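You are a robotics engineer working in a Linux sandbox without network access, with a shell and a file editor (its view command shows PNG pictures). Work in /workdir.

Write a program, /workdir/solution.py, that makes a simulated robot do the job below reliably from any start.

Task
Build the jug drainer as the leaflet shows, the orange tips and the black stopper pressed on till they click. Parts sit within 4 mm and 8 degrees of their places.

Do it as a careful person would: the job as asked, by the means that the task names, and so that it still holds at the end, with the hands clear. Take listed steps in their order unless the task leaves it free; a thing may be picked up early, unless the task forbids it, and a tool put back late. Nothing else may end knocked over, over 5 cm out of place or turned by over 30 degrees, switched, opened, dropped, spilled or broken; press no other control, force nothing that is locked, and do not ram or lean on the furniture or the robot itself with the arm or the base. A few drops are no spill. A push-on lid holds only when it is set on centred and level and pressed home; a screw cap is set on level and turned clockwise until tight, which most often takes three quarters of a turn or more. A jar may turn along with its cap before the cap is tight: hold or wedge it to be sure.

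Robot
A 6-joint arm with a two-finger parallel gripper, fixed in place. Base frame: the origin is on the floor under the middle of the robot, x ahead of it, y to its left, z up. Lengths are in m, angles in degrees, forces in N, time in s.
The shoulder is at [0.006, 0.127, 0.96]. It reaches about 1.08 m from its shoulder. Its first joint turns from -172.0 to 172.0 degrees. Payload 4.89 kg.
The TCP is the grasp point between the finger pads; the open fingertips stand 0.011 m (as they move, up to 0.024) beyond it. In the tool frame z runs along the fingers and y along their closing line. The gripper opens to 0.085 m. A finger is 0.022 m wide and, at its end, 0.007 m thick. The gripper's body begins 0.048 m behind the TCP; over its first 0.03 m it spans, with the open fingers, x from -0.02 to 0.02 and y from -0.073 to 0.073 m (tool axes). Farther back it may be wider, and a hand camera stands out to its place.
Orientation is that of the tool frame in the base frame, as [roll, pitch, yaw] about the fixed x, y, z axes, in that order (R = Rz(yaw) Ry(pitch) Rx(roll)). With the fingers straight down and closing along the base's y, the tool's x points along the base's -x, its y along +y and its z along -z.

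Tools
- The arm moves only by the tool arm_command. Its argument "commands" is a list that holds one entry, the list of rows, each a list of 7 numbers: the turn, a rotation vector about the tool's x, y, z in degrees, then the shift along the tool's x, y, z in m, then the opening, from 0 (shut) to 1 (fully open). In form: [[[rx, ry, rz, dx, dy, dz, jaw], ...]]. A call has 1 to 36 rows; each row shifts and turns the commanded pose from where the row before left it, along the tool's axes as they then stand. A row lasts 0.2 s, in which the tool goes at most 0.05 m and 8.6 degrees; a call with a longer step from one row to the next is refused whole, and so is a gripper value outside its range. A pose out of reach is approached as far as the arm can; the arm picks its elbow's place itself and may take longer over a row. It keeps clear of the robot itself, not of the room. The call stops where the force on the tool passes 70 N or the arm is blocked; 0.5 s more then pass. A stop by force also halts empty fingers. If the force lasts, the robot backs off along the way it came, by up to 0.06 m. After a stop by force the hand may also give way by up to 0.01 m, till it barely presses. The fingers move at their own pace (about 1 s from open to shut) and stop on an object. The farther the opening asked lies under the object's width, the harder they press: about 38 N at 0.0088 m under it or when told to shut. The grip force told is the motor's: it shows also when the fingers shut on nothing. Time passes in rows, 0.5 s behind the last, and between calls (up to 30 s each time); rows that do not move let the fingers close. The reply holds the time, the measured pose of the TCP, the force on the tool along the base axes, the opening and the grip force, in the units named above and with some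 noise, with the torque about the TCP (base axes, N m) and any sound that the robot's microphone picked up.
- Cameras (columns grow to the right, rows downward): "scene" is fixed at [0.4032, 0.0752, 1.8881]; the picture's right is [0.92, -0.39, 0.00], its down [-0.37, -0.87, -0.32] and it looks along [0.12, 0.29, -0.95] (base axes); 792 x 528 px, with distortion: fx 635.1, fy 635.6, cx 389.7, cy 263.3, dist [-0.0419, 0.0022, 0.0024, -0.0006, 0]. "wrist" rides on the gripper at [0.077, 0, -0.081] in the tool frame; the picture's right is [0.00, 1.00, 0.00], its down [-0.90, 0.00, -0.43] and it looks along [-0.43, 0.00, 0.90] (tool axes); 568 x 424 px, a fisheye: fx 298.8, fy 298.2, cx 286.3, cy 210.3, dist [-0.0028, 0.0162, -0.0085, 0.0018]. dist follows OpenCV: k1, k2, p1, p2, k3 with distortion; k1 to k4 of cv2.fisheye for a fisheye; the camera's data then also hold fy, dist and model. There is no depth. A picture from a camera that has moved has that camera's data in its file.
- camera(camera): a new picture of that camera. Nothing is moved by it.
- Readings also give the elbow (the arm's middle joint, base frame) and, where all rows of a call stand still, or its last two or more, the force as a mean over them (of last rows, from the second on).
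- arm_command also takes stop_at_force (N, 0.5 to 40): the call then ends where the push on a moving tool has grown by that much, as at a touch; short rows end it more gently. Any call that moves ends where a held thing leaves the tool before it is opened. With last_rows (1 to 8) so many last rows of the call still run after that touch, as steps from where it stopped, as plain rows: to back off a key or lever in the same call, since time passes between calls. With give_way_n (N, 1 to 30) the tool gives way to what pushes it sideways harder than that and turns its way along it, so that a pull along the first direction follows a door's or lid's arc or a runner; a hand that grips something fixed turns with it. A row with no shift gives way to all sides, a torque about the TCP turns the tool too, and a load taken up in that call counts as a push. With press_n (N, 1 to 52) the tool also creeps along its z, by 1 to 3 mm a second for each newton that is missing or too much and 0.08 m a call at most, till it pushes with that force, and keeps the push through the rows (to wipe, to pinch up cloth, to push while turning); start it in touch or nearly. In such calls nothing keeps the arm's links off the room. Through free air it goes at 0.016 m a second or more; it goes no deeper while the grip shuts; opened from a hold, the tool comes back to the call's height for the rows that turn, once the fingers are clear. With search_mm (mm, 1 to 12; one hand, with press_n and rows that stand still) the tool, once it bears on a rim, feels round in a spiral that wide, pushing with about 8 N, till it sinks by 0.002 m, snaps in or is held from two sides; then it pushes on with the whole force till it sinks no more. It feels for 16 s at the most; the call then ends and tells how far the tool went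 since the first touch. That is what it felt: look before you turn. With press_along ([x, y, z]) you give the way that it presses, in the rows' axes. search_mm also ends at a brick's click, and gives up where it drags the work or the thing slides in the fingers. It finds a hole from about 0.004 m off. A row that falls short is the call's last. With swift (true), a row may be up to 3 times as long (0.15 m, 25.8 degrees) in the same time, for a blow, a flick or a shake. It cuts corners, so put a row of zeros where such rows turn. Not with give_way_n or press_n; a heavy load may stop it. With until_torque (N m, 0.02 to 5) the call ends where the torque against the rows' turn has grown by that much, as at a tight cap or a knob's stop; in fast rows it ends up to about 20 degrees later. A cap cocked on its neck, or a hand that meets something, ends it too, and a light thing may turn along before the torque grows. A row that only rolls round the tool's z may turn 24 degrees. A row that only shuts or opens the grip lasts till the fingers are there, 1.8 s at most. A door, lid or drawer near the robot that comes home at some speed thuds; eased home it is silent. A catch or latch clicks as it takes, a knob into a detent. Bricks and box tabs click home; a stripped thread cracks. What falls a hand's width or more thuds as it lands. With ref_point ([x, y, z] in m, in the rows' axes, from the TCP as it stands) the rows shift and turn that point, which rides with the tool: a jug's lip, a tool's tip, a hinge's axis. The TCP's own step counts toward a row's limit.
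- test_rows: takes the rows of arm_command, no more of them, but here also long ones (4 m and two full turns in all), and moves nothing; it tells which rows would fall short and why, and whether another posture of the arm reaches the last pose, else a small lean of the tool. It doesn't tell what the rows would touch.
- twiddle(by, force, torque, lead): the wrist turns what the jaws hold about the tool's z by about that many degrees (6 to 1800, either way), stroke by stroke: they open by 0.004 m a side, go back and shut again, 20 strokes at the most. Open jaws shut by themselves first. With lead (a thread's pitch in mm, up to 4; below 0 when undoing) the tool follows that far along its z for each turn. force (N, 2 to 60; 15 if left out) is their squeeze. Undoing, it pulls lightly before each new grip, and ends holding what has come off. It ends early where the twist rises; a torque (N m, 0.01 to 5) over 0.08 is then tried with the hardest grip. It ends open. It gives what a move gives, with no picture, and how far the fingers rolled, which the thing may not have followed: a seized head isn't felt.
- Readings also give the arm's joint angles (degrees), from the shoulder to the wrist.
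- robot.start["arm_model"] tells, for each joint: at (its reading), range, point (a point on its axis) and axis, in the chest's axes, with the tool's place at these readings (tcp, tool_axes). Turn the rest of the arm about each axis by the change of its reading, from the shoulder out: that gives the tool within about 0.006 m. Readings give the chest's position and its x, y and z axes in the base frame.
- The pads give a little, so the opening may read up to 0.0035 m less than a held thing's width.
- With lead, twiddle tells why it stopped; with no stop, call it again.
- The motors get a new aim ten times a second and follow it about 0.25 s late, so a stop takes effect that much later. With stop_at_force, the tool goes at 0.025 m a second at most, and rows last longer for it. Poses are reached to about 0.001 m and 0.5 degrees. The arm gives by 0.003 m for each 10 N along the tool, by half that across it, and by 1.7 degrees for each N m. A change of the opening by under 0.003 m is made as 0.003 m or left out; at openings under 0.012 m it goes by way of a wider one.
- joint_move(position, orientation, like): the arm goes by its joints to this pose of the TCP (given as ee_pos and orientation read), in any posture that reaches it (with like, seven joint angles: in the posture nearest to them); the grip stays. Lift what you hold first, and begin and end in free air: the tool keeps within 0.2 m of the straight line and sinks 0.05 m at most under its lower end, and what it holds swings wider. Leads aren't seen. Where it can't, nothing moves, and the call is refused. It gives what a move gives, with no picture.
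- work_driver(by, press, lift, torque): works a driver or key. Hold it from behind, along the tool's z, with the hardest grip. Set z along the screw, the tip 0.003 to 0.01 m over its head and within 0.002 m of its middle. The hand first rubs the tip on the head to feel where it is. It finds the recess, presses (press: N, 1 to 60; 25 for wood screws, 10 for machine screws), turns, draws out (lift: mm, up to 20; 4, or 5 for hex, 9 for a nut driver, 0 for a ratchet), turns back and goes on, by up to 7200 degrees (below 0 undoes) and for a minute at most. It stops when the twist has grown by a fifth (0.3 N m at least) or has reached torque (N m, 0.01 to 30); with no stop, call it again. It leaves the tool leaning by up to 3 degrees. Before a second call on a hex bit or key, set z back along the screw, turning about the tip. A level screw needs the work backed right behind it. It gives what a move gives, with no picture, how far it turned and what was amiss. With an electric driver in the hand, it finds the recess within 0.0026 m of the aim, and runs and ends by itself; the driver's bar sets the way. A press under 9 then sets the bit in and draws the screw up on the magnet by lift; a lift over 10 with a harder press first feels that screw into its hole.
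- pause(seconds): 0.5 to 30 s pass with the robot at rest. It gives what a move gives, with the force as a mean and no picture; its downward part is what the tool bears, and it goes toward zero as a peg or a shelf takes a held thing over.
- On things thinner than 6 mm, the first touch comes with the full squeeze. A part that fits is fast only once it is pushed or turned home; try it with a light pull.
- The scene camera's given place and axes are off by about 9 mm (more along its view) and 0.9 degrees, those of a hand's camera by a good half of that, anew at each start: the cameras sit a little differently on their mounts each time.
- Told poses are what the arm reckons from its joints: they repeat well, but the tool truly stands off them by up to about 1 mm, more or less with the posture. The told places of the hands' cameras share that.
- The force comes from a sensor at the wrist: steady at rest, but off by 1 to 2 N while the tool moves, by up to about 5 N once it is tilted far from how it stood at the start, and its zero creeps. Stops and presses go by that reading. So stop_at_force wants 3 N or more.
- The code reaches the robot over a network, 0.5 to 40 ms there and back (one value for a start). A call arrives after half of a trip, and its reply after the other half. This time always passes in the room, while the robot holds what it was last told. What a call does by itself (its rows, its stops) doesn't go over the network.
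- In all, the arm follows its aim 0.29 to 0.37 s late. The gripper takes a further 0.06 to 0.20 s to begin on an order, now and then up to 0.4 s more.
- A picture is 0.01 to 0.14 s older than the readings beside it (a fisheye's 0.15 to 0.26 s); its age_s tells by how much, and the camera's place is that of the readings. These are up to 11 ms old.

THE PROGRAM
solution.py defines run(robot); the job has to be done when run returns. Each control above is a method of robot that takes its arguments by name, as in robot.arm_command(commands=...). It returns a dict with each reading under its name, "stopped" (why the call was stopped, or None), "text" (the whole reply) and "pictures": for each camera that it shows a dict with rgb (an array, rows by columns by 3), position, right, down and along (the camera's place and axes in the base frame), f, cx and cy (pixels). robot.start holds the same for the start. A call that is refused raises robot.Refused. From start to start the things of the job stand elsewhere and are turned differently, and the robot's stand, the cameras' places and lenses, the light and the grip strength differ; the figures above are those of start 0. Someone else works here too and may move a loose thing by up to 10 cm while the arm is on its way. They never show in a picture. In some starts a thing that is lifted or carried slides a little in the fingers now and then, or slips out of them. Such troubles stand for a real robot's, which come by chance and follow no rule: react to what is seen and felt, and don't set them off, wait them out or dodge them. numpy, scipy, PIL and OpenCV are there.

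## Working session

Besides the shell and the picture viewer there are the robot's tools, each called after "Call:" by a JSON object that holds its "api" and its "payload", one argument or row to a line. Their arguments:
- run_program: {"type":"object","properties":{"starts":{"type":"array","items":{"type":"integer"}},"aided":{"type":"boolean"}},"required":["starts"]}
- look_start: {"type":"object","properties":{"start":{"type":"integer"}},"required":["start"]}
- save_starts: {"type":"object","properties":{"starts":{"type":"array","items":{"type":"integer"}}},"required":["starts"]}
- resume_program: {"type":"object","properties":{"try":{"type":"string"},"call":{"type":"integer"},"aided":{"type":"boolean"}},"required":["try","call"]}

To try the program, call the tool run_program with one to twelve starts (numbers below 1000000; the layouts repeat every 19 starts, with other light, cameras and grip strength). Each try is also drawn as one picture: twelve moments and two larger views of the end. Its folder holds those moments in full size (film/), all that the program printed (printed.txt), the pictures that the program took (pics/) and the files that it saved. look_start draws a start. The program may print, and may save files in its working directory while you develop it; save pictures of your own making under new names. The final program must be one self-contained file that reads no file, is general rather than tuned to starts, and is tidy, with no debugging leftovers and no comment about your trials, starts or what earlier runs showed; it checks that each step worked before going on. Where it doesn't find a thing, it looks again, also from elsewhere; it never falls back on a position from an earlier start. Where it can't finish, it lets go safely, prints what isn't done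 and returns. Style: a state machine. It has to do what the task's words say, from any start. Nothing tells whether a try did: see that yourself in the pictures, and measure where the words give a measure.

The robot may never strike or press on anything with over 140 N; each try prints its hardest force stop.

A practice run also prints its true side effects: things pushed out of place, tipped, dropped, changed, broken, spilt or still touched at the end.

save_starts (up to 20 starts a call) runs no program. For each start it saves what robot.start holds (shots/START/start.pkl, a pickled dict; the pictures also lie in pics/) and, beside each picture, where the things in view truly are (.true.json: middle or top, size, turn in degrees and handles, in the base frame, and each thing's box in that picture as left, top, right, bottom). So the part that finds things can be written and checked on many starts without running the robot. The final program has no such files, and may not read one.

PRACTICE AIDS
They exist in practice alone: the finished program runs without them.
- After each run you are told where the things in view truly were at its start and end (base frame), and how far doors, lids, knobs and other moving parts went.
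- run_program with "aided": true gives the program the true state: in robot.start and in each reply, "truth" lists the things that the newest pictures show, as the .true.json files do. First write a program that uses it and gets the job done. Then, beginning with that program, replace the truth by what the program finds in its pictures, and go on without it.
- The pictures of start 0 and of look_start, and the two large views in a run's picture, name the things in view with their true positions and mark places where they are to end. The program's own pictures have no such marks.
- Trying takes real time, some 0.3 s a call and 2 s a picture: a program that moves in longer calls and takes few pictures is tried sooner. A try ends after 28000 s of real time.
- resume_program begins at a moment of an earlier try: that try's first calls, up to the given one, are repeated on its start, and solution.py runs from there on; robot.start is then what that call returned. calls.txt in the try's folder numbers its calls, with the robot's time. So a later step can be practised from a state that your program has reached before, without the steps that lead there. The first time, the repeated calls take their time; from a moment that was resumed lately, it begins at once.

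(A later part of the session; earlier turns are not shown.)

```bash
cd /workdir; cat src/d_plan.py src/e_hand.py
```

```text
# ---------------------------------------------------------------- room to move

SHOULDER = np.array([60.0, 0, 960])
CAMERA = np.array([77.0, 0, -81])
FULL_OPENING = 85
SPARE_OPENING = 13
LEAST_SPARE_OPENING = 7


def posture(poses):
    """The arm's three wrist points, the way its last joint counts from, and that joint's angle."""
    along = poses[..., :3, 2]
    wrist = origin(poses) - 242 * along
    radial = (wrist - SHOULDER) * (1, 1, 0)
    sine = np.minimum(134 / distance(radial, 0), 1)[..., None]
    sideways = sine * unit(radial) + np.sqrt(1 - sine ** 2) * np.cross(Z, unit(radial))
    back = unit(np.cross(sideways, along))
    points = np.stack([wrist, wrist + 100 * back, wrist + 100 * back - 134 * sideways], -2)
    roll = np.arctan2(np.sum(np.cross(along, back) * poses[..., :3, 0], -1), np.sum(back * poses[..., :3, 0], -1))
    return points, back, np.degrees(roll)


def strain(poses, rise):
    """How awkward these tool poses are for the arm, which must also be able to rise from them."""
    points, _, roll = posture(poses)
    offset = points[..., 2, :] - SHOULDER
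    stretch = np.maximum(distance(offset, 0), distance(offset + rise * Z, 0))
    lean = angle_between(poses[..., :3, 2], -Z)
    fold = distance(offset, 0)
    possible = (stretch < 808) & (fold > 240) & (distance(offset[..., :2], 0) > 150) & (abs(roll) < 160) & (lean < 64)
    strains = (lean / 50) ** 2 + (roll / 180) ** 2 / 2 + ramp(stretch, 770, 808) + ramp(fold, 280, 240)
    return np.where(possible, strains, np.inf)


def sweep(start, goal, shares):
    """Tool poses on the straight way between two, along which the last joint stays in its range."""
    poses = start + shares[:, None, None] * (goal - start)
    along = poses[:, :3, 2] = unit(poses[:, :3, 2])
    back = posture(poses)[1]
    roll = np.radians(np.interp(shares, [0, 1], [posture(start)[2], posture(goal)[2]]))[:, None]
    poses[:, :3, 0] = back * np.cos(roll) + np.cross(along, back) * np.sin(roll)
    poses[:, :3, 1] = np.cross(along, poses[:, :3, 0])
    return poses


def block(low, high, spacing):
    return grid(*[np.linspace(a, b, int(np.ceil((b - a) / spacing)) + 1) for a, b in zip(low, high)])


def finger_points(narrow, wide):
    """The room that the fingers' ends sweep between two openings."""
    tip = fingertip(narrow)
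    one = np.vstack([block((-11, narrow / 2, tip - 14), (11, wide / 2 + 7, tip), 7),
                     block((-11, narrow / 2, tip - 38), (11, wide / 2 + 13, tip - 22), 9)])
    return np.vstack([one, one * (1, -1, 1)])


def body_points(wide):
    """The room that the rest of the hand and its camera take."""
    link = block((-16, wide / 2 + 4, -38), (16, wide / 2 + 26, -26), 12)
    palm = block((-20, -70, -72), (20, 70, -50), 14), block((-20, -60, -90), (20, 60, -86), 14)
    barrel = lathe((24, -84), (39, -94), (39, -122), (39, -150), (20, -180), (42, -180), (42, -215))
    box = block((-58, -24, -130), (-42, 24, -83), 16)
    camera = block((66, -16, -108), (98, 16, -78), 16), block((45, 0, -125), (85, 0, -110), 15)
    return np.vstack([link, link * (1, -1, 1), *palm, barrel, box, *camera])


class Terrain:
    """The heights of all that is known to stand on the table, on a grid along the base."""
    CELL = 2.0
    CORNER = np.array([-900.0, -400])
    CLUTTER_BEGINS = 135
    CLUTTER_HEIGHT = 260

    def __init__(self, kit, boards, base, obstacles):
        self.kit = kit
        self.heights = np.zeros((400, 900), np.float32)
        for corners in boards:
            self.paint(corners)
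        self.paint(apply(base, slab(174, 94, [FLOOR])))
        self.ground = self.heights.copy()
        self.paint(apply(base, TRAY.corners))
        self.paint(apply(base, slab(172, 92, [FLOOR])), hollow=True)
        for piece in BASE.pieces:
            corners = piece.corners * (1, 1, 0) + FLOOR * Z if piece.hollow else piece.corners
            self.paint(apply(base, corners), piece.hollow)
        for corners in obstacles:
            self.paint(corners)
        self.snug, self.padded = (cv2.dilate(self.heights, cv2.getStructuringElement(cv2.MORPH_ELLIPSE, (size, size)))
                                  for size in (5, 11))
        behind = self.CORNER[1] + self.CELL * np.arange(400) - self.CLUTTER_BEGINS
        self.wary = np.maximum(self.padded, self.CLUTTER_HEIGHT * ramp(behind, 0, 50)[:, None])

    def paint(self, corners, hollow=False):
        local = apply(inverse(self.kit), corners)
        cells = np.round((local[:, :2] - self.CORNER) / self.CELL).astype(np.int32)
        inside = cv2.fillConvexPoly(np.zeros(self.heights.shape, np.uint8), cv2.convexHull(cells), 1) > 0
        top = local[:, 2].max()
        self.heights[inside] = top if hollow else np.maximum(self.heights[inside], top)

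    def above(self, layer, points):
        """How high the points are over one of the layers."""
        local = (points - origin(self.kit)).astype(np.float32) @ self.kit[:3, :3].astype(np.float32)
        column, row = (np.clip((local[..., axis] - self.CORNER[axis]) / self.CELL + 0.5, 0, size - 1).astype(np.int32)
                       for axis, size in enumerate(layer.shape[::-1]))
        return local[..., 2] - layer[row, column]

    def spots(self, local):
        """The points on the ground at these places, which are given along and across the base."""
        points = apply(self.kit, np.c_[local, np.zeros(len(local))])
        return points - self.above(self.ground, points)[:, None] * Z

    def arm_clearance(self, poses, layer):
        points = posture(poses)[0][..., None, :] + lathe((20, -58), (55, -35))[::4]
        return self.above(layer, points).min((-1, -2))

    def headroom(self, poses, opening, load=None):
        """How far the hand, and a load given by points in the tool's frame, could sink on the way."""
        points = np.vstack([finger_points(opening, opening), body_points(opening)] + ([] if load is None else [load]))
        return np.minimum(self.above(self.wary, apply(poses, points)).min(-1), self.arm_clearance(poses, self.wary))

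    def cost(self, poses, width, wide):
        """How bad it is to shut or open the fingers between two openings at each of the poses."""
        shape, poses = poses.shape[:-2], poses.reshape(-1, 4, 4)
        cost = strain(poses, 100) + (angle_between(poses[:, :3, 1], Z) - 90) ** 2 / 400
        left = np.flatnonzero(cost < np.inf)
        fingers = apply(poses[left], finger_points(width, wide))
        room, near = (self.above(layer, fingers).min(-1, initial=99) for layer in (self.heights, self.snug))
        cost[left] += np.where(room < 0.7, np.inf, 0.1 * ramp(room, 2, 0.7) + 2 * ramp(near, 0.7, -3))
        left = np.flatnonzero(cost < np.inf)
        body = apply(poses[left], body_points(wide))
        room, near, doubtful = (np.minimum(self.above(layer, body).min(-1, initial=99), self.arm_clearance(poses[left], layer))
                                for layer in (self.snug, self.padded, self.wary))
        cost[left] += np.where(room < 2, np.inf, ramp(near, 12, 2) + 3 * (near < 2) + np.maximum(-doubtful, 0) / 30)
        return cost.reshape(shape)


# ---------------------------------------------------------------- grips

@dataclass
class Plan:
    """How to take a part and where to put it: the tool's pose in the part's frame, and the part's poses."""
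    cost: float
    grip: np.ndarray
    width: float
    opening: float
    start: np.ndarray
    end: np.ndarray
    final: bool
    slide: float = 0


def cheapest(plans):
    return min((plan for plan in plans if plan and plan.cost < np.inf), key=lambda plan: plan.cost, default=None)


def grips(kind, hold):
    """The tool poses in the part's frame that make this hold, and how poor a grip each one is."""
    start, end = np.array(hold.line, float)
    contact = np.linspace(start, end, int(distance(start, end)) * 2 + 1)
    aim, slant, depth = grid(hold.aims, np.arange(-180, 180, 7.5), np.arange(-10.5, 18.1, 1.5)).T
    tip = fingertip(hold.width)
    ahead = -X if hold.axis @ Z else -Z
    poses = (shift(start + aim[:, None] * (end - start)) @ frame(0 * Z, np.c_[np.cross(hold.axis, ahead), hold.axis, ahead])
             @ turn(Y, -slant) @ shift((depth - tip)[:, None] * Z))
    x, _, z = np.moveaxis(apply(inverse(poses), contact), -1, 0)
    overlap = ((abs(x) < 11) & (z < tip) & (z > tip - 37)).sum(1) / 2
    x, y, z = np.moveaxis(apply(inverse(poses), kind.surface), -1, 0)
    beside = abs(y) - hold.width / 2
    in_the_way = (abs(x) < 12.5) & (z < tip + 1) & (beside > 1) & (beside < 25 + tip - z) | (abs(x) < 25) & (z < -32)
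    cost = (hold.cost + 4 * ramp(overlap, min(22, distance(start, end)), 0) ** 2 + 0.04 * (18 - depth)
            + np.minimum(abs(slant - hold.slant), 90) / 60 + abs(aim - hold.aims[0]))
    usable = (overlap >= 2.5) & ~in_the_way.any(1)
    return poses[usable], cost[usable]


def alike(kind, pose):
    """All poses in which the part looks as in this one; a round one has a level y axis in the first."""
    if kind.round and angle_between(pose[:3, 2], Z) % 179 > 1:
        level = unit(np.cross(Z, pose[:3, 2]))
        pose = frame(origin(pose), np.c_[np.cross(level, pose[:3, 2]), level, pose[:3, 2]])
    poses = pose @ turn(Z, np.arange(kind.spins) * 360 / kind.spins)
    return np.concatenate([poses, poses @ kind.flip]) if kind.reversible else poses


def aversion(tools, shunned):
    """The extra cost of tool poses that are like those that have failed."""
    return sum(3 * ((distance(origin(tools), origin(tool)) < 15) & (distance(tools[..., :3, :3], tool[:3, :3]).max(-1) < 0.3))
               for tool in shunned)


def plan_move(kind, pose, ends, penalties, terrain, shunned, final=False, tight=False):
    """The cheapest plan that takes the part from its pose to one of the ends, or None.
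    In a tight spot the fingers may open less, and a makeshift hold will do for setting the part down."""
    starts, plans = alike(kind, pose), []
    turning = (3 - np.einsum("aij,bij->ab", starts[:, :3, :3], ends[:, :3, :3])) / 12
    holds = [*kind.holds, *kind.makeshifts] if tight and not final else kind.holds
    for hold, spare in product(holds, [SPARE_OPENING, LEAST_SPARE_OPENING] if tight else [SPARE_OPENING]):
        opening = hold.width + spare
        poses, costs = grips(kind, hold)
        tools = starts @ poses[:, None]
        taking = terrain.cost(tools, hold.width, opening) + aversion(tools, shunned) + (SPARE_OPENING - spare) / 6
        left = np.flatnonzero(taking.min(1) < np.inf)
        if len(left):
            putting = terrain.cost(ends @ poses[left, None], hold.width, opening) + penalties
            total = costs[left, None, None] + taking[left, :, None] + putting[:, None] + turning
            grip, start, end = least = np.unravel_index(total.argmin(), total.shape)
            plans.append(Plan(total[least], poses[left[grip]], hold.width, opening, starts[start], ends[end], final))
    return cheapest(plans)


def plan_shove(kind, pose, terrain, terrain_with_part, shunned):
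    """A pose for the shut fingers beside the part, and a level way for them that shoves the part
    to where it has more room; or None."""
    body, middle = apply(pose, kind.surface), apply(pose, kind.middle)
    floor = body[:, 2].min()
    heading, lean, setback = grid(np.arange(0, 360, 15), [140, 160, 180, 200, 220], [17, 27]).T
    turns = turn(Z, heading) @ turn(Y, lean)
    lowest = apply(turns, finger_points(0, 0))[..., 2].min(1)
    turns = shift(np.c_[-fingertip(0) * turns[:, :2, 2], floor + 2.5 - lowest]) @ turns
    options = []
    for ahead in (terrain.kit @ turn(Z, np.arange(0, 360, 15)))[:, :3, 0]:
        in_line = abs((body - middle) @ np.cross(Z, ahead)) < 12
        rear = middle * (1, 1, 0) + ((body - middle) @ ahead)[in_line].min(initial=0) * ahead
        tools = shift(rear - setback[:, None] * ahead) @ turns
        cost = terrain_with_part.cost(tools, 0, 0) + aversion(tools, shunned)
        for length in range(10, 131, 10):
            before, after = (abs(apply(inverse(terrain.kit), middle + step * ahead)[1]) for step in (0, length))
            moved, ways = body + length * ahead, (length + setback - 9)[:, None] * ahead
            cost = np.maximum(cost, terrain.cost(shift(ways) @ tools, 0, 0))
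            if terrain.above(terrain.heights, moved).min() < -2.5 or after > max(before, 100) or cost.min() == np.inf:
                break
            around = moved[::7, None] * (1, 1, 0) + lathe((12, floor + 3), (45, floor + 60))[::2]
            crowding = (terrain.above(terrain.heights, around) < 0).mean()
            if length >= 30:
                options.append((-cost.min() - 40 * crowding - length / 100, (tools[cost.argmin()], ways[cost.argmin()])))
    return best(options)[1]

# ---------------------------------------------------------------- the hand

class Slipped(Exception):
    """The held part has left the fingers."""


class Blocked(Exception):
    """The arm did not get where it was sent."""


class Hand:
    """The arm, its gripper and its camera. Rows count from the commanded pose, so that is kept in aim."""

    def __init__(self, robot):
        self.robot = robot
        self.mount = np.eye(4)
        self.white = None
        self.opening = FULL_OPENING
        self.held_width = None
        self.clicked = False
        self.read(robot.start)
        self.aim = self.pose
        self.bracket = inverse(self.pose) @ told_pose(robot.start["pictures"]["wrist"])

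    def read(self, reply):
        axes = Rotation.from_euler("xyz", reply["orientation"], degrees=True).as_matrix()
        self.pose = frame(1000 * np.array(reply["ee_pos"]), axes)
        self.gap = 1000 * reply["finger_gap"]
        self.force = np.array(reply["ft_force"])
        self.stopped = reply.get("stopped")
        self.clicked |= any(sound in str(reply.get("heard")) for sound in ("snap", "click"))

    def send(self, steps, **options):
        rows = [[*map(float, step), self.opening / FULL_OPENING] for step in steps]
        self.read(self.robot.arm_command(commands=[rows], **options))
        if self.stopped:
            self.aim = self.pose
        self.check_load()

    def check_load(self):
        if self.held_width and ("left the tool" in str(self.stopped) or self.gap < self.held_width - 2.5):
            self.held_width = None
            raise Slipped

    def move(self, goal, pace=40.0, touch=None):
        """Goes straight to a pose, by at most pace in a row. With touch, a force in N, it stops at a
        push of that size, and tells whether it did."""
        shares = np.linspace(0, 1, 41)
        way = sweep(self.aim, goal, shares)
        effort = np.cumsum([0] + [max(distance(origin(a), origin(b)) / pace, distance(rotation_vector(a, b), 0) / 7.5, 1e-6)
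                                  for a, b in zip(way, way[1:])])
        times = np.linspace(0, 1, int(effort[-1] * (1 if touch else 1.5)) + 2)
        if not touch:
            times = np.r_[times ** 2 * (3 - 2 * times), 1]
        way = sweep(self.aim, goal, np.interp(times * effort[-1], effort, shares))
        steps = [np.r_[rotation_vector(a, b), origin(inverse(a) @ b) / 1000] for a, b in zip(way, way[1:])]
        for first in range(0, len(steps), 36):
            self.send(steps[first:first + 36], **({"stop_at_force": touch} if touch else {}))
            if self.stopped and touch:
                return True
            if self.stopped:
                raise Blocked
        error = np.r_[origin(inverse(goal) @ self.pose), rotation_vector(goal, self.pose)]
        if distance(error[:3], 0) > 6 or distance(error[3:], 0) > 3:
            self.aim = self.pose
            raise Blocked
        settled = distance(origin(goal), origin(way[0])) < 45
        self.aim = goal @ nudge(error * (1 if distance(error[:3], 0) > 2.5 else 0.3 * settled))
        return False

    def rise(self, height, pace=25.0):
        self.move(shift(height * Z) @ self.aim, pace)

    def travel(self, goal, terrain, load=None, margin=35):
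        """Goes up, across and down again, so that hand and load pass over everything by the margin."""
        way = sweep(self.aim, goal, np.linspace(0, 1, 60))
        needed = origin(way)[:, 2] + margin - terrain.headroom(way, max(self.gap, self.opening), load)
        ends = origin(way)[[0, -1], 2]
        if np.all(needed <= origin(way)[:, 2] + 5):
            self.move(goal)
            return
        halves = np.maximum([needed[:31].max(), needed[30:].max()], ends.min())
        if abs(halves[0] - halves[1]) < 70:
            halves[:] = halves.max()
        for station, half in ((0, 0), (30, 0), (30, 1), (-1, 1)) if np.ptp(halves) else ((0, 0), (-1, 1)):
            pose = shift(max(halves[half] - origin(way[station])[2], 0) * Z) @ way[station]
            if abs(pose - self.aim).max() > 0.05:
                self.move(pose, 40 if load is None else 30)
        cramped = load is not None or needed[-1] > ends[1] + margin - 10
        if halves[1] > ends[1] + 0.05 and self.move(goal, 22, touch=12 if cramped else None):
            raise Blocked

    def open(self, opening):
        self.held_width = None
        if abs(min(opening, FULL_OPENING) - self.opening) > 0.1:
            self.opening = min(opening, FULL_OPENING)
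            self.send(np.zeros((2, 6)))

    def take(self, width):
        """Shuts the fingers, and tells whether a thing of about this width is between them."""
        self.open(0)
        if max(width - 5, width / 2) < self.gap < width + 3:
            self.held_width = self.gap
        self.clicked = False
        return self.held_width is not None

    def press(self, force, **options):
        down = [float(share) for share in -self.aim[2, :3]]
        self.send(np.zeros((10, 6)), press_n=force, press_along=down, **options)
        self.send([np.r_[0, 0, 0, -np.array(down) * 0.0004 * max(self.force[2], 0)], np.zeros(6)])
        self.aim = self.pose

    def look(self, camera="wrist"):
        shot = self.robot.camera(camera=camera)["pictures"][camera]
        if camera != "wrist":
            return Picture(shot, np.eye(4))
        self.pose = told_pose(shot) @ inverse(self.bracket)
        return Picture(shot, self.mount, self.white, self.pose, self.gap)
```

```bash
cd /workdir; sed -n 1,290p src/f_job.py
```

```text
# ---------------------------------------------------------------- the job

@dataclass(eq=False)
class Part:
    """One of the kit's parts: its pose if that is known, the place that it was first taken from,
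    and the number of its seat once it is built in."""
    kind: Kind
    pose: np.ndarray = None
    source: np.ndarray = None
    seat: int = None

    @property
    def middle(self):
        return apply(self.pose, self.kind.middle)

    @property
    def tilt(self):
        tilt = angle_between(self.pose[:3, 2], Z)
        return min(tilt, 180 - tilt) if self.kind.reversible else tilt


class Builder:
    """The state machine. Each state is a method that returns the next one, or None at the end.

    find_base > calibrate > survey > choose > locate > pick > carry > align > insert > verify > choose ...
    A part that is not where it was leads to seek. One that cannot go straight to its seat passes through
    set_down or shove and is located anew; one that has not clicked passes through press_home. A slip leads
    to recover, a blocked arm to back_off. After rough going, and when no step is left, inspect looks the
    drainer over; give_up ends a job that cannot be finished.
    """
    MOST_ATTEMPTS = 22
    MOST_REPAIRS = 6
    USUAL_TABLE_HEIGHT = 710

    def __init__(self, robot):
        self.robot = robot
        self.hand = Hand(robot)
        self.home = self.hand.pose
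        self.parts = [Part(kind) for kind in LEAFLET_ORDER for _ in kind.seats]
        self.base = self.kit = self.first_pictures = None
        self.kind = self.seat = self.part = self.plan = None
        self.boards, self.jigs, self.empty_places, self.shunned = [], [], [], []
        self.attempts = self.insertions = self.blocks = self.surveys = self.repairs = 0

    def run(self):
        state = self.find_base
        while state:
            try:
                state = state()
            except Slipped:
                state = self.recover
            except (Blocked, self.robot.Refused):
                state = self.back_off

    # ------------------------------------------------------------ what is known

    def known(self, without=None):
        return [part for part in self.parts if part.pose is not None and part is not without]

    def known_pieces(self, without=None):
        return [(apply(part.pose if part.seat is None else self.seat_pose(part.kind, part.seat), piece.corners), piece.material)
                for part in self.known(without) for piece in part.kind.pieces if piece.facing is None]

    def terrain(self, without=None):
        return Terrain(self.kit, self.boards, self.base, self.jigs + [corners for corners, _ in self.known_pieces(without)])

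    def open_steps(self):
        built = {(part.kind, part.seat) for part in self.parts}
        return [(kind, seat) for kind in LEAFLET_ORDER for seat in range(len(kind.seats)) if (kind, seat) not in built]

    def seat_pose(self, kind, seat):
        return self.base @ shift(kind.seats[seat])

    def open_seats_near(self, point, radius):
        return [seat for kind, seat in self.open_steps()
                if kind is self.kind and distance(origin(self.seat_pose(kind, seat))[:2], point[:2]) < radius]

    def credit(self, part, score, pose):
        """The score of a sighting of the part, less what speaks against it: that another part or a jig is there,
        that the place has proved empty, or that it looked the same before the part was taken from elsewhere."""
        kind, middle = part.kind, apply(pose, part.kind.middle)
        taken = [(other.middle, max(18, 0.6 * kind.radius) if other.kind is kind and other.seat is None else 12)
                 for other in self.known(without=part)]
        taken += [(jig.mean(0), 14) for jig in self.jigs] + [(place, 8) for place in self.empty_places]
        if any(distance(middle, place) < radius for place, radius in taken):
            return 0
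        if part.source is None or distance(middle, part.source) < kind.radius:
            return score
        return score - 1.5 * max(match(kind, pose[None], self.first_pictures, 2.5)[0] - 0.35, 0)

    def best_sighting(self, part, sightings, pictures, leniency=1.0):
        """Of (score, pose) pairs, the pose that is most surely this part's, or None."""
        kind, least = part.kind, leniency * part.kind.least_score
        credited = [(self.credit(part, score, pose), pose) for score, pose in sightings if score > 0.8 * least]
        rated = []
        for score, pose in sorted(credited, key=lambda pair: -pair[0])[:12]:
            if score > 0.8 * least:
                near = squarest(pictures, apply(pose, kind.middle))
                rated.append((score + scrutiny(kind, fit_freely(kind, pose, near), near), pose))
        score, pose = best(rated)
        return pose if score > 0.9 * least else None

    def spots_near(self, point, radius):
        offsets = grid(*[np.arange(-radius, radius + 1, 3)] * 2)
        return self.terrain().spots(apply(inverse(self.kit), point)[:2] + offsets[distance(offsets, 0) <= radius])

    # ------------------------------------------------------------ looking

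    def look_at(self, target, reach, heading=0, lean=0, side=0):
        """Takes a picture of a point from about this distance and direction, as near as the arm can get."""
        terrain = self.terrain()
        changes = grid([0, -30, 30], [0, -12, 12, 24, 36], [0, -10, 10, -20, 20], [1, 1.15, 1.35, 1.6, 2])
        turns = (turn(Z, bearing(self.kit[:3, 1]) + heading + changes[:, 0]) @ turn(Y, 180)
                 @ turn(X, side + changes[:, 2]) @ turn(Y, -lean - changes[:, 1]))
        poses = shift(target) @ turns @ shift(-CAMERA - reach * changes[:, 3:] * unit(np.array([-0.2, 0, 1])))
        cost = (abs(changes[:, :3]) / (40, 20, 15)).sum(1) + 4 * np.log(changes[:, 3]) + strain(poses, 40)
        cost += np.maximum(30 - terrain.headroom(poses, FULL_OPENING), 0) / 2
        try:
            self.hand.travel(poses[cost.argmin()], terrain, margin=25)
        except Blocked:
            if self.hand.stopped:
                raise
        self.hand.open(FULL_OPENING)
        return self.hand.look()

    def look_closely(self, part):
        """Two pictures of a part from left and right; of a lying one also a third, of its nearer end."""
        reach = 170 + part.kind.radius
        pictures = [self.look_at(part.middle, reach, lean=15, side=side) for side in (-18, 18)]
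        if 45 < part.tilt < 150:
            along, across = unit((inverse(self.kit) @ part.pose)[:2, 2]) * 45
            pictures.append(self.look_at(part.middle, reach, lean=abs(across) - 8, side=np.sign(across) * along))
        return pictures

    def discount_known(self, pictures):
        for corners, material in self.known_pieces():
            for picture in pictures:
                picture.discount(corners, material)

    def rise_clear(self):
        self.hand.rise(max(origin(self.kit)[2] + 220 - origin(self.hand.aim)[2], 0))

    def adopt_base(self, pose):
        self.base = level(pose)
        away = self.base[:3, 1] @ (origin(self.base) - SHOULDER) > 0
        self.kit = self.base if away else self.base @ turn(Z, 180)

    # ------------------------------------------------------------ states: finding the kit

    def find_base(self):
        hand = self.hand
        spots = grid(np.arange(-300, 1000, 16), np.arange(-1000, 1000, 16), [self.USUAL_TABLE_HEIGHT])
        spots = spots[abs(distance(spots[:, :2], 0) - 700) < 350]
        for swing in (0, 35, -35, 70, -70):
            hand.move(shift(100 * Z) @ turn(Z, swing) @ self.home)
            guesses = [(*best(search(TRAY, [picture], spots, [0], step=16)), origin(picture.camera))
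                       for picture in (hand.look("scene"), hand.look())]
            for score, pose, eye in sorted(guesses, key=lambda guess: -guess[0]):
                if score < TRAY.least_score:
                    break
                ray = origin(pose) - eye
                self.adopt_base(shift(ray / ray[2] * (self.USUAL_TABLE_HEIGHT - origin(pose)[2])) @ pose)
                pictures = [self.look_at(origin(self.base), 430, side=side) for side in (-15, 15)]
                near = origin(self.base) + grid(*[np.arange(-100, 101, 10)] * 2, np.arange(-60, 61, 20))
                score, pose = best(search(TRAY, pictures, near, [0], step=8))
                if score > TRAY.least_score + 0.2:
                    self.adopt_base(pose)
                    hand.white = np.mean([picture.white for picture in pictures], 0)
                    return self.calibrate
        return self.give_up

    def calibrate(self):
        """Measures the camera's mount and the base, from four sides and from points along it."""
        for reach, least in ((260, 0.52), (300, 0.46), (235, 0.38)):
            pictures = [self.look_at(apply(self.kit, (0, -10, FLOOR)), reach, *direction)
                        for direction in ((0, -25, 0), (80, -15, 15), (0, 10, 0), (-80, -15, -15))]
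            pictures += [self.look_at(apply(self.kit, (x, -35, 0)), reach + 70) for x in (220, 110, -110, -220)]
            score, (base, mount) = best(fit_base_and_mount(shift(rise * Z) @ self.base, pictures, reaches)
                                        for rise in (0, 7, -7) for reaches in ((16, 12, 8, 6, 4), (8, 6, 4)))
            if score > least:
                self.hand.mount = mount
                self.adopt_base(base)
                return self.survey
        return self.give_up

    def survey(self):
        """Scans the table for the boards and for the parts whose places are not known."""
        first = self.surveys == 0
        lean, stagger = ((0, 0), (-15, 60), (12, -40))[self.surveys % 3]
        self.rise_clear()
        pictures = [self.look_at(apply(self.kit, (x + stagger, -35, 0)), 330, lean=lean) for x in range(-480, 600, 118)]
        self.surveys += 1
        if first:
            self.first_pictures, self.boards = pictures, find_boards(self.kit, pictures)
        self.discount_known(pictures)
        spots = self.terrain().spots(grid(np.arange(-660, 780, 3), np.arange(-210, 160, 3) if first else np.arange(-165, 250, 3)))
        for kind in LEAFLET_ORDER if first else [self.kind]:
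            sightings = search(kind, pictures, spots, [0] if first else kind.rests)
            for part in self.parts:
                if part.kind is kind and part.pose is None:
                    part.pose = self.best_sighting(part, sightings, pictures, 0.8 if first else 1)
                    if first and kind.jig and part.pose is not None:
                        foot = level(part.pose)
                        foot[2, 3] = origin(self.kit)[2] + BOARD_HEIGHT
                        self.jigs.append(apply(foot, slab(*kind.jig[:2], [0, kind.jig[2]])))
        self.empty_places = []
        return self.choose

    # ------------------------------------------------------------ states: building in one part

    def choose(self):
        """Takes up the leaflet's next step, with the nearest loose part of its kind."""
        steps = self.open_steps()
        if not steps:
            return self.inspect
        if steps[0] != (self.kind, self.seat):
            self.kind, self.seat = steps[0]
            self.attempts, self.blocks, self.shunned, self.empty_places, self.part = 0, 0, [], [], None
        self.attempts += 1
        if self.attempts > self.MOST_ATTEMPTS:
            return self.give_up
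        loose = [part for part in self.known() if part.kind is self.kind and part.seat is None]
        if not loose:
            self.attempts += 4
            return self.survey
        if self.part not in loose:
            self.part = min(loose, key=lambda part: distance(part.middle, origin(self.seat_pose(self.kind, self.seat))))
        return self.locate

    def locate(self):
        """Measures the part from close by, and finds which way up it is."""
        part, kind = self.part, self.kind
        pictures = self.look_closely(part)
        for seat in self.open_seats_near(part.middle, 12):
            if self.sits(part, seat, pictures):
                self.seat = seat
                return self.press_home if kind.clicks else self.verify
        spots = self.spots_near(part.middle, 12)
        spots = np.vstack([spots, spots * (1, 1, 0) + apply(part.pose, kind.corners)[:, 2].min() * Z])
        guesses = [part.pose] + [self.best_sighting(part, search(kind, pictures, spots, [tilt]), pictures, 0.8) for tilt in kind.rests]
        pose = refine(kind, [guess for guess in guesses if guess is not None], pictures, self.terrain(), part.source is None)
        score = match(kind, pose[None], pictures, 1.5)[0] + scrutiny(kind, pose, pictures)
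        if self.credit(part, score, pose) < 0.72 * kind.least_score:
            self.empty_places.append(part.middle)
            return self.seek
        part.pose = pose
        for seat in self.open_seats_near(part.middle, 5) if kind.clicks else []:
            if abs(part.middle - apply(self.seat_pose(kind, seat), kind.middle))[2] < 12:
                self.seat = seat
                return self.press_home
        return self.pick

    def seek(self):
        """Looks for the part round about its last place: in the seats, lying flat, and then leaning."""
        part, kind = self.part, self.kind
        place, part.pose = part.middle * (1, 1, 0) + origin(self.kit) * Z, None
        self.rise_clear()
        pictures = [self.look_at(place, 310, lean=lean, side=side) for lean, side in ((5, -20), (-18, 0), (5, 20))]
        seats = self.open_seats_near(place, 170)
        for seat in seats:
            found = Part(kind)
            self.sits(found, seat, pictures)
            if found.pose is not None and self.credit(part, 1, found.pose) > 0.6:
                part.pose = found.pose
                return self.choose
        self.discount_known(pictures)
        spots = self.spots_near(place, 170)
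        spots = np.vstack([spots, spots[spots[:, 2] > origin(self.kit)[2] + 15] + 13 * Z,
                           *(origin(self.seat_pose(kind, seat)) + block((-6, -6, 0), (6, 6, 68), 4) for seat in seats)])
        for tilts in (kind.rests, kind.leanings):
            part.pose = self.best_sighting(part, search(kind, pictures, spots, tilts), pictures)
            if part.pose is not None:
                return self.choose
        return self.survey

    def free_places(self, terrain):
        """Level poses, turned all ways, at a point on the bare table beside the kit with room round it."""
        points = apply(self.kit, grid(np.arange(480, 700, 10), [-40, -20, 0], [1]))
        around = points[:, None] + lathe((0, 0), (40, 0), (70, 0), (100, 0))
        crowding = (terrain.above(terrain.heights, around) < 0).sum(1)
        return shift(points[(crowding + distance(points, origin(self.kit)) / 100).argmin()]) @ turn(Z, np.arange(0, 360, 30))

    def make_plan(self, part, terrain, shunned, tight=False):
        """A plan that builds the part in, or that stands it upright in the open."""
        kind, plans = self.kind, []
        if kind.jig or part.tilt < 45:
            ends = alike(kind, shift(kind.let_go * Z) @ self.seat_pose(kind, self.seat))
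            plans.append(plan_move(kind, part.pose, ends, 0, terrain, shunned, final=True, tight=tight))
        if not kind.jig and not (part.tilt < 45 and plans[0] and plans[0].cost < 3):
            places = self.free_places(terrain)
```

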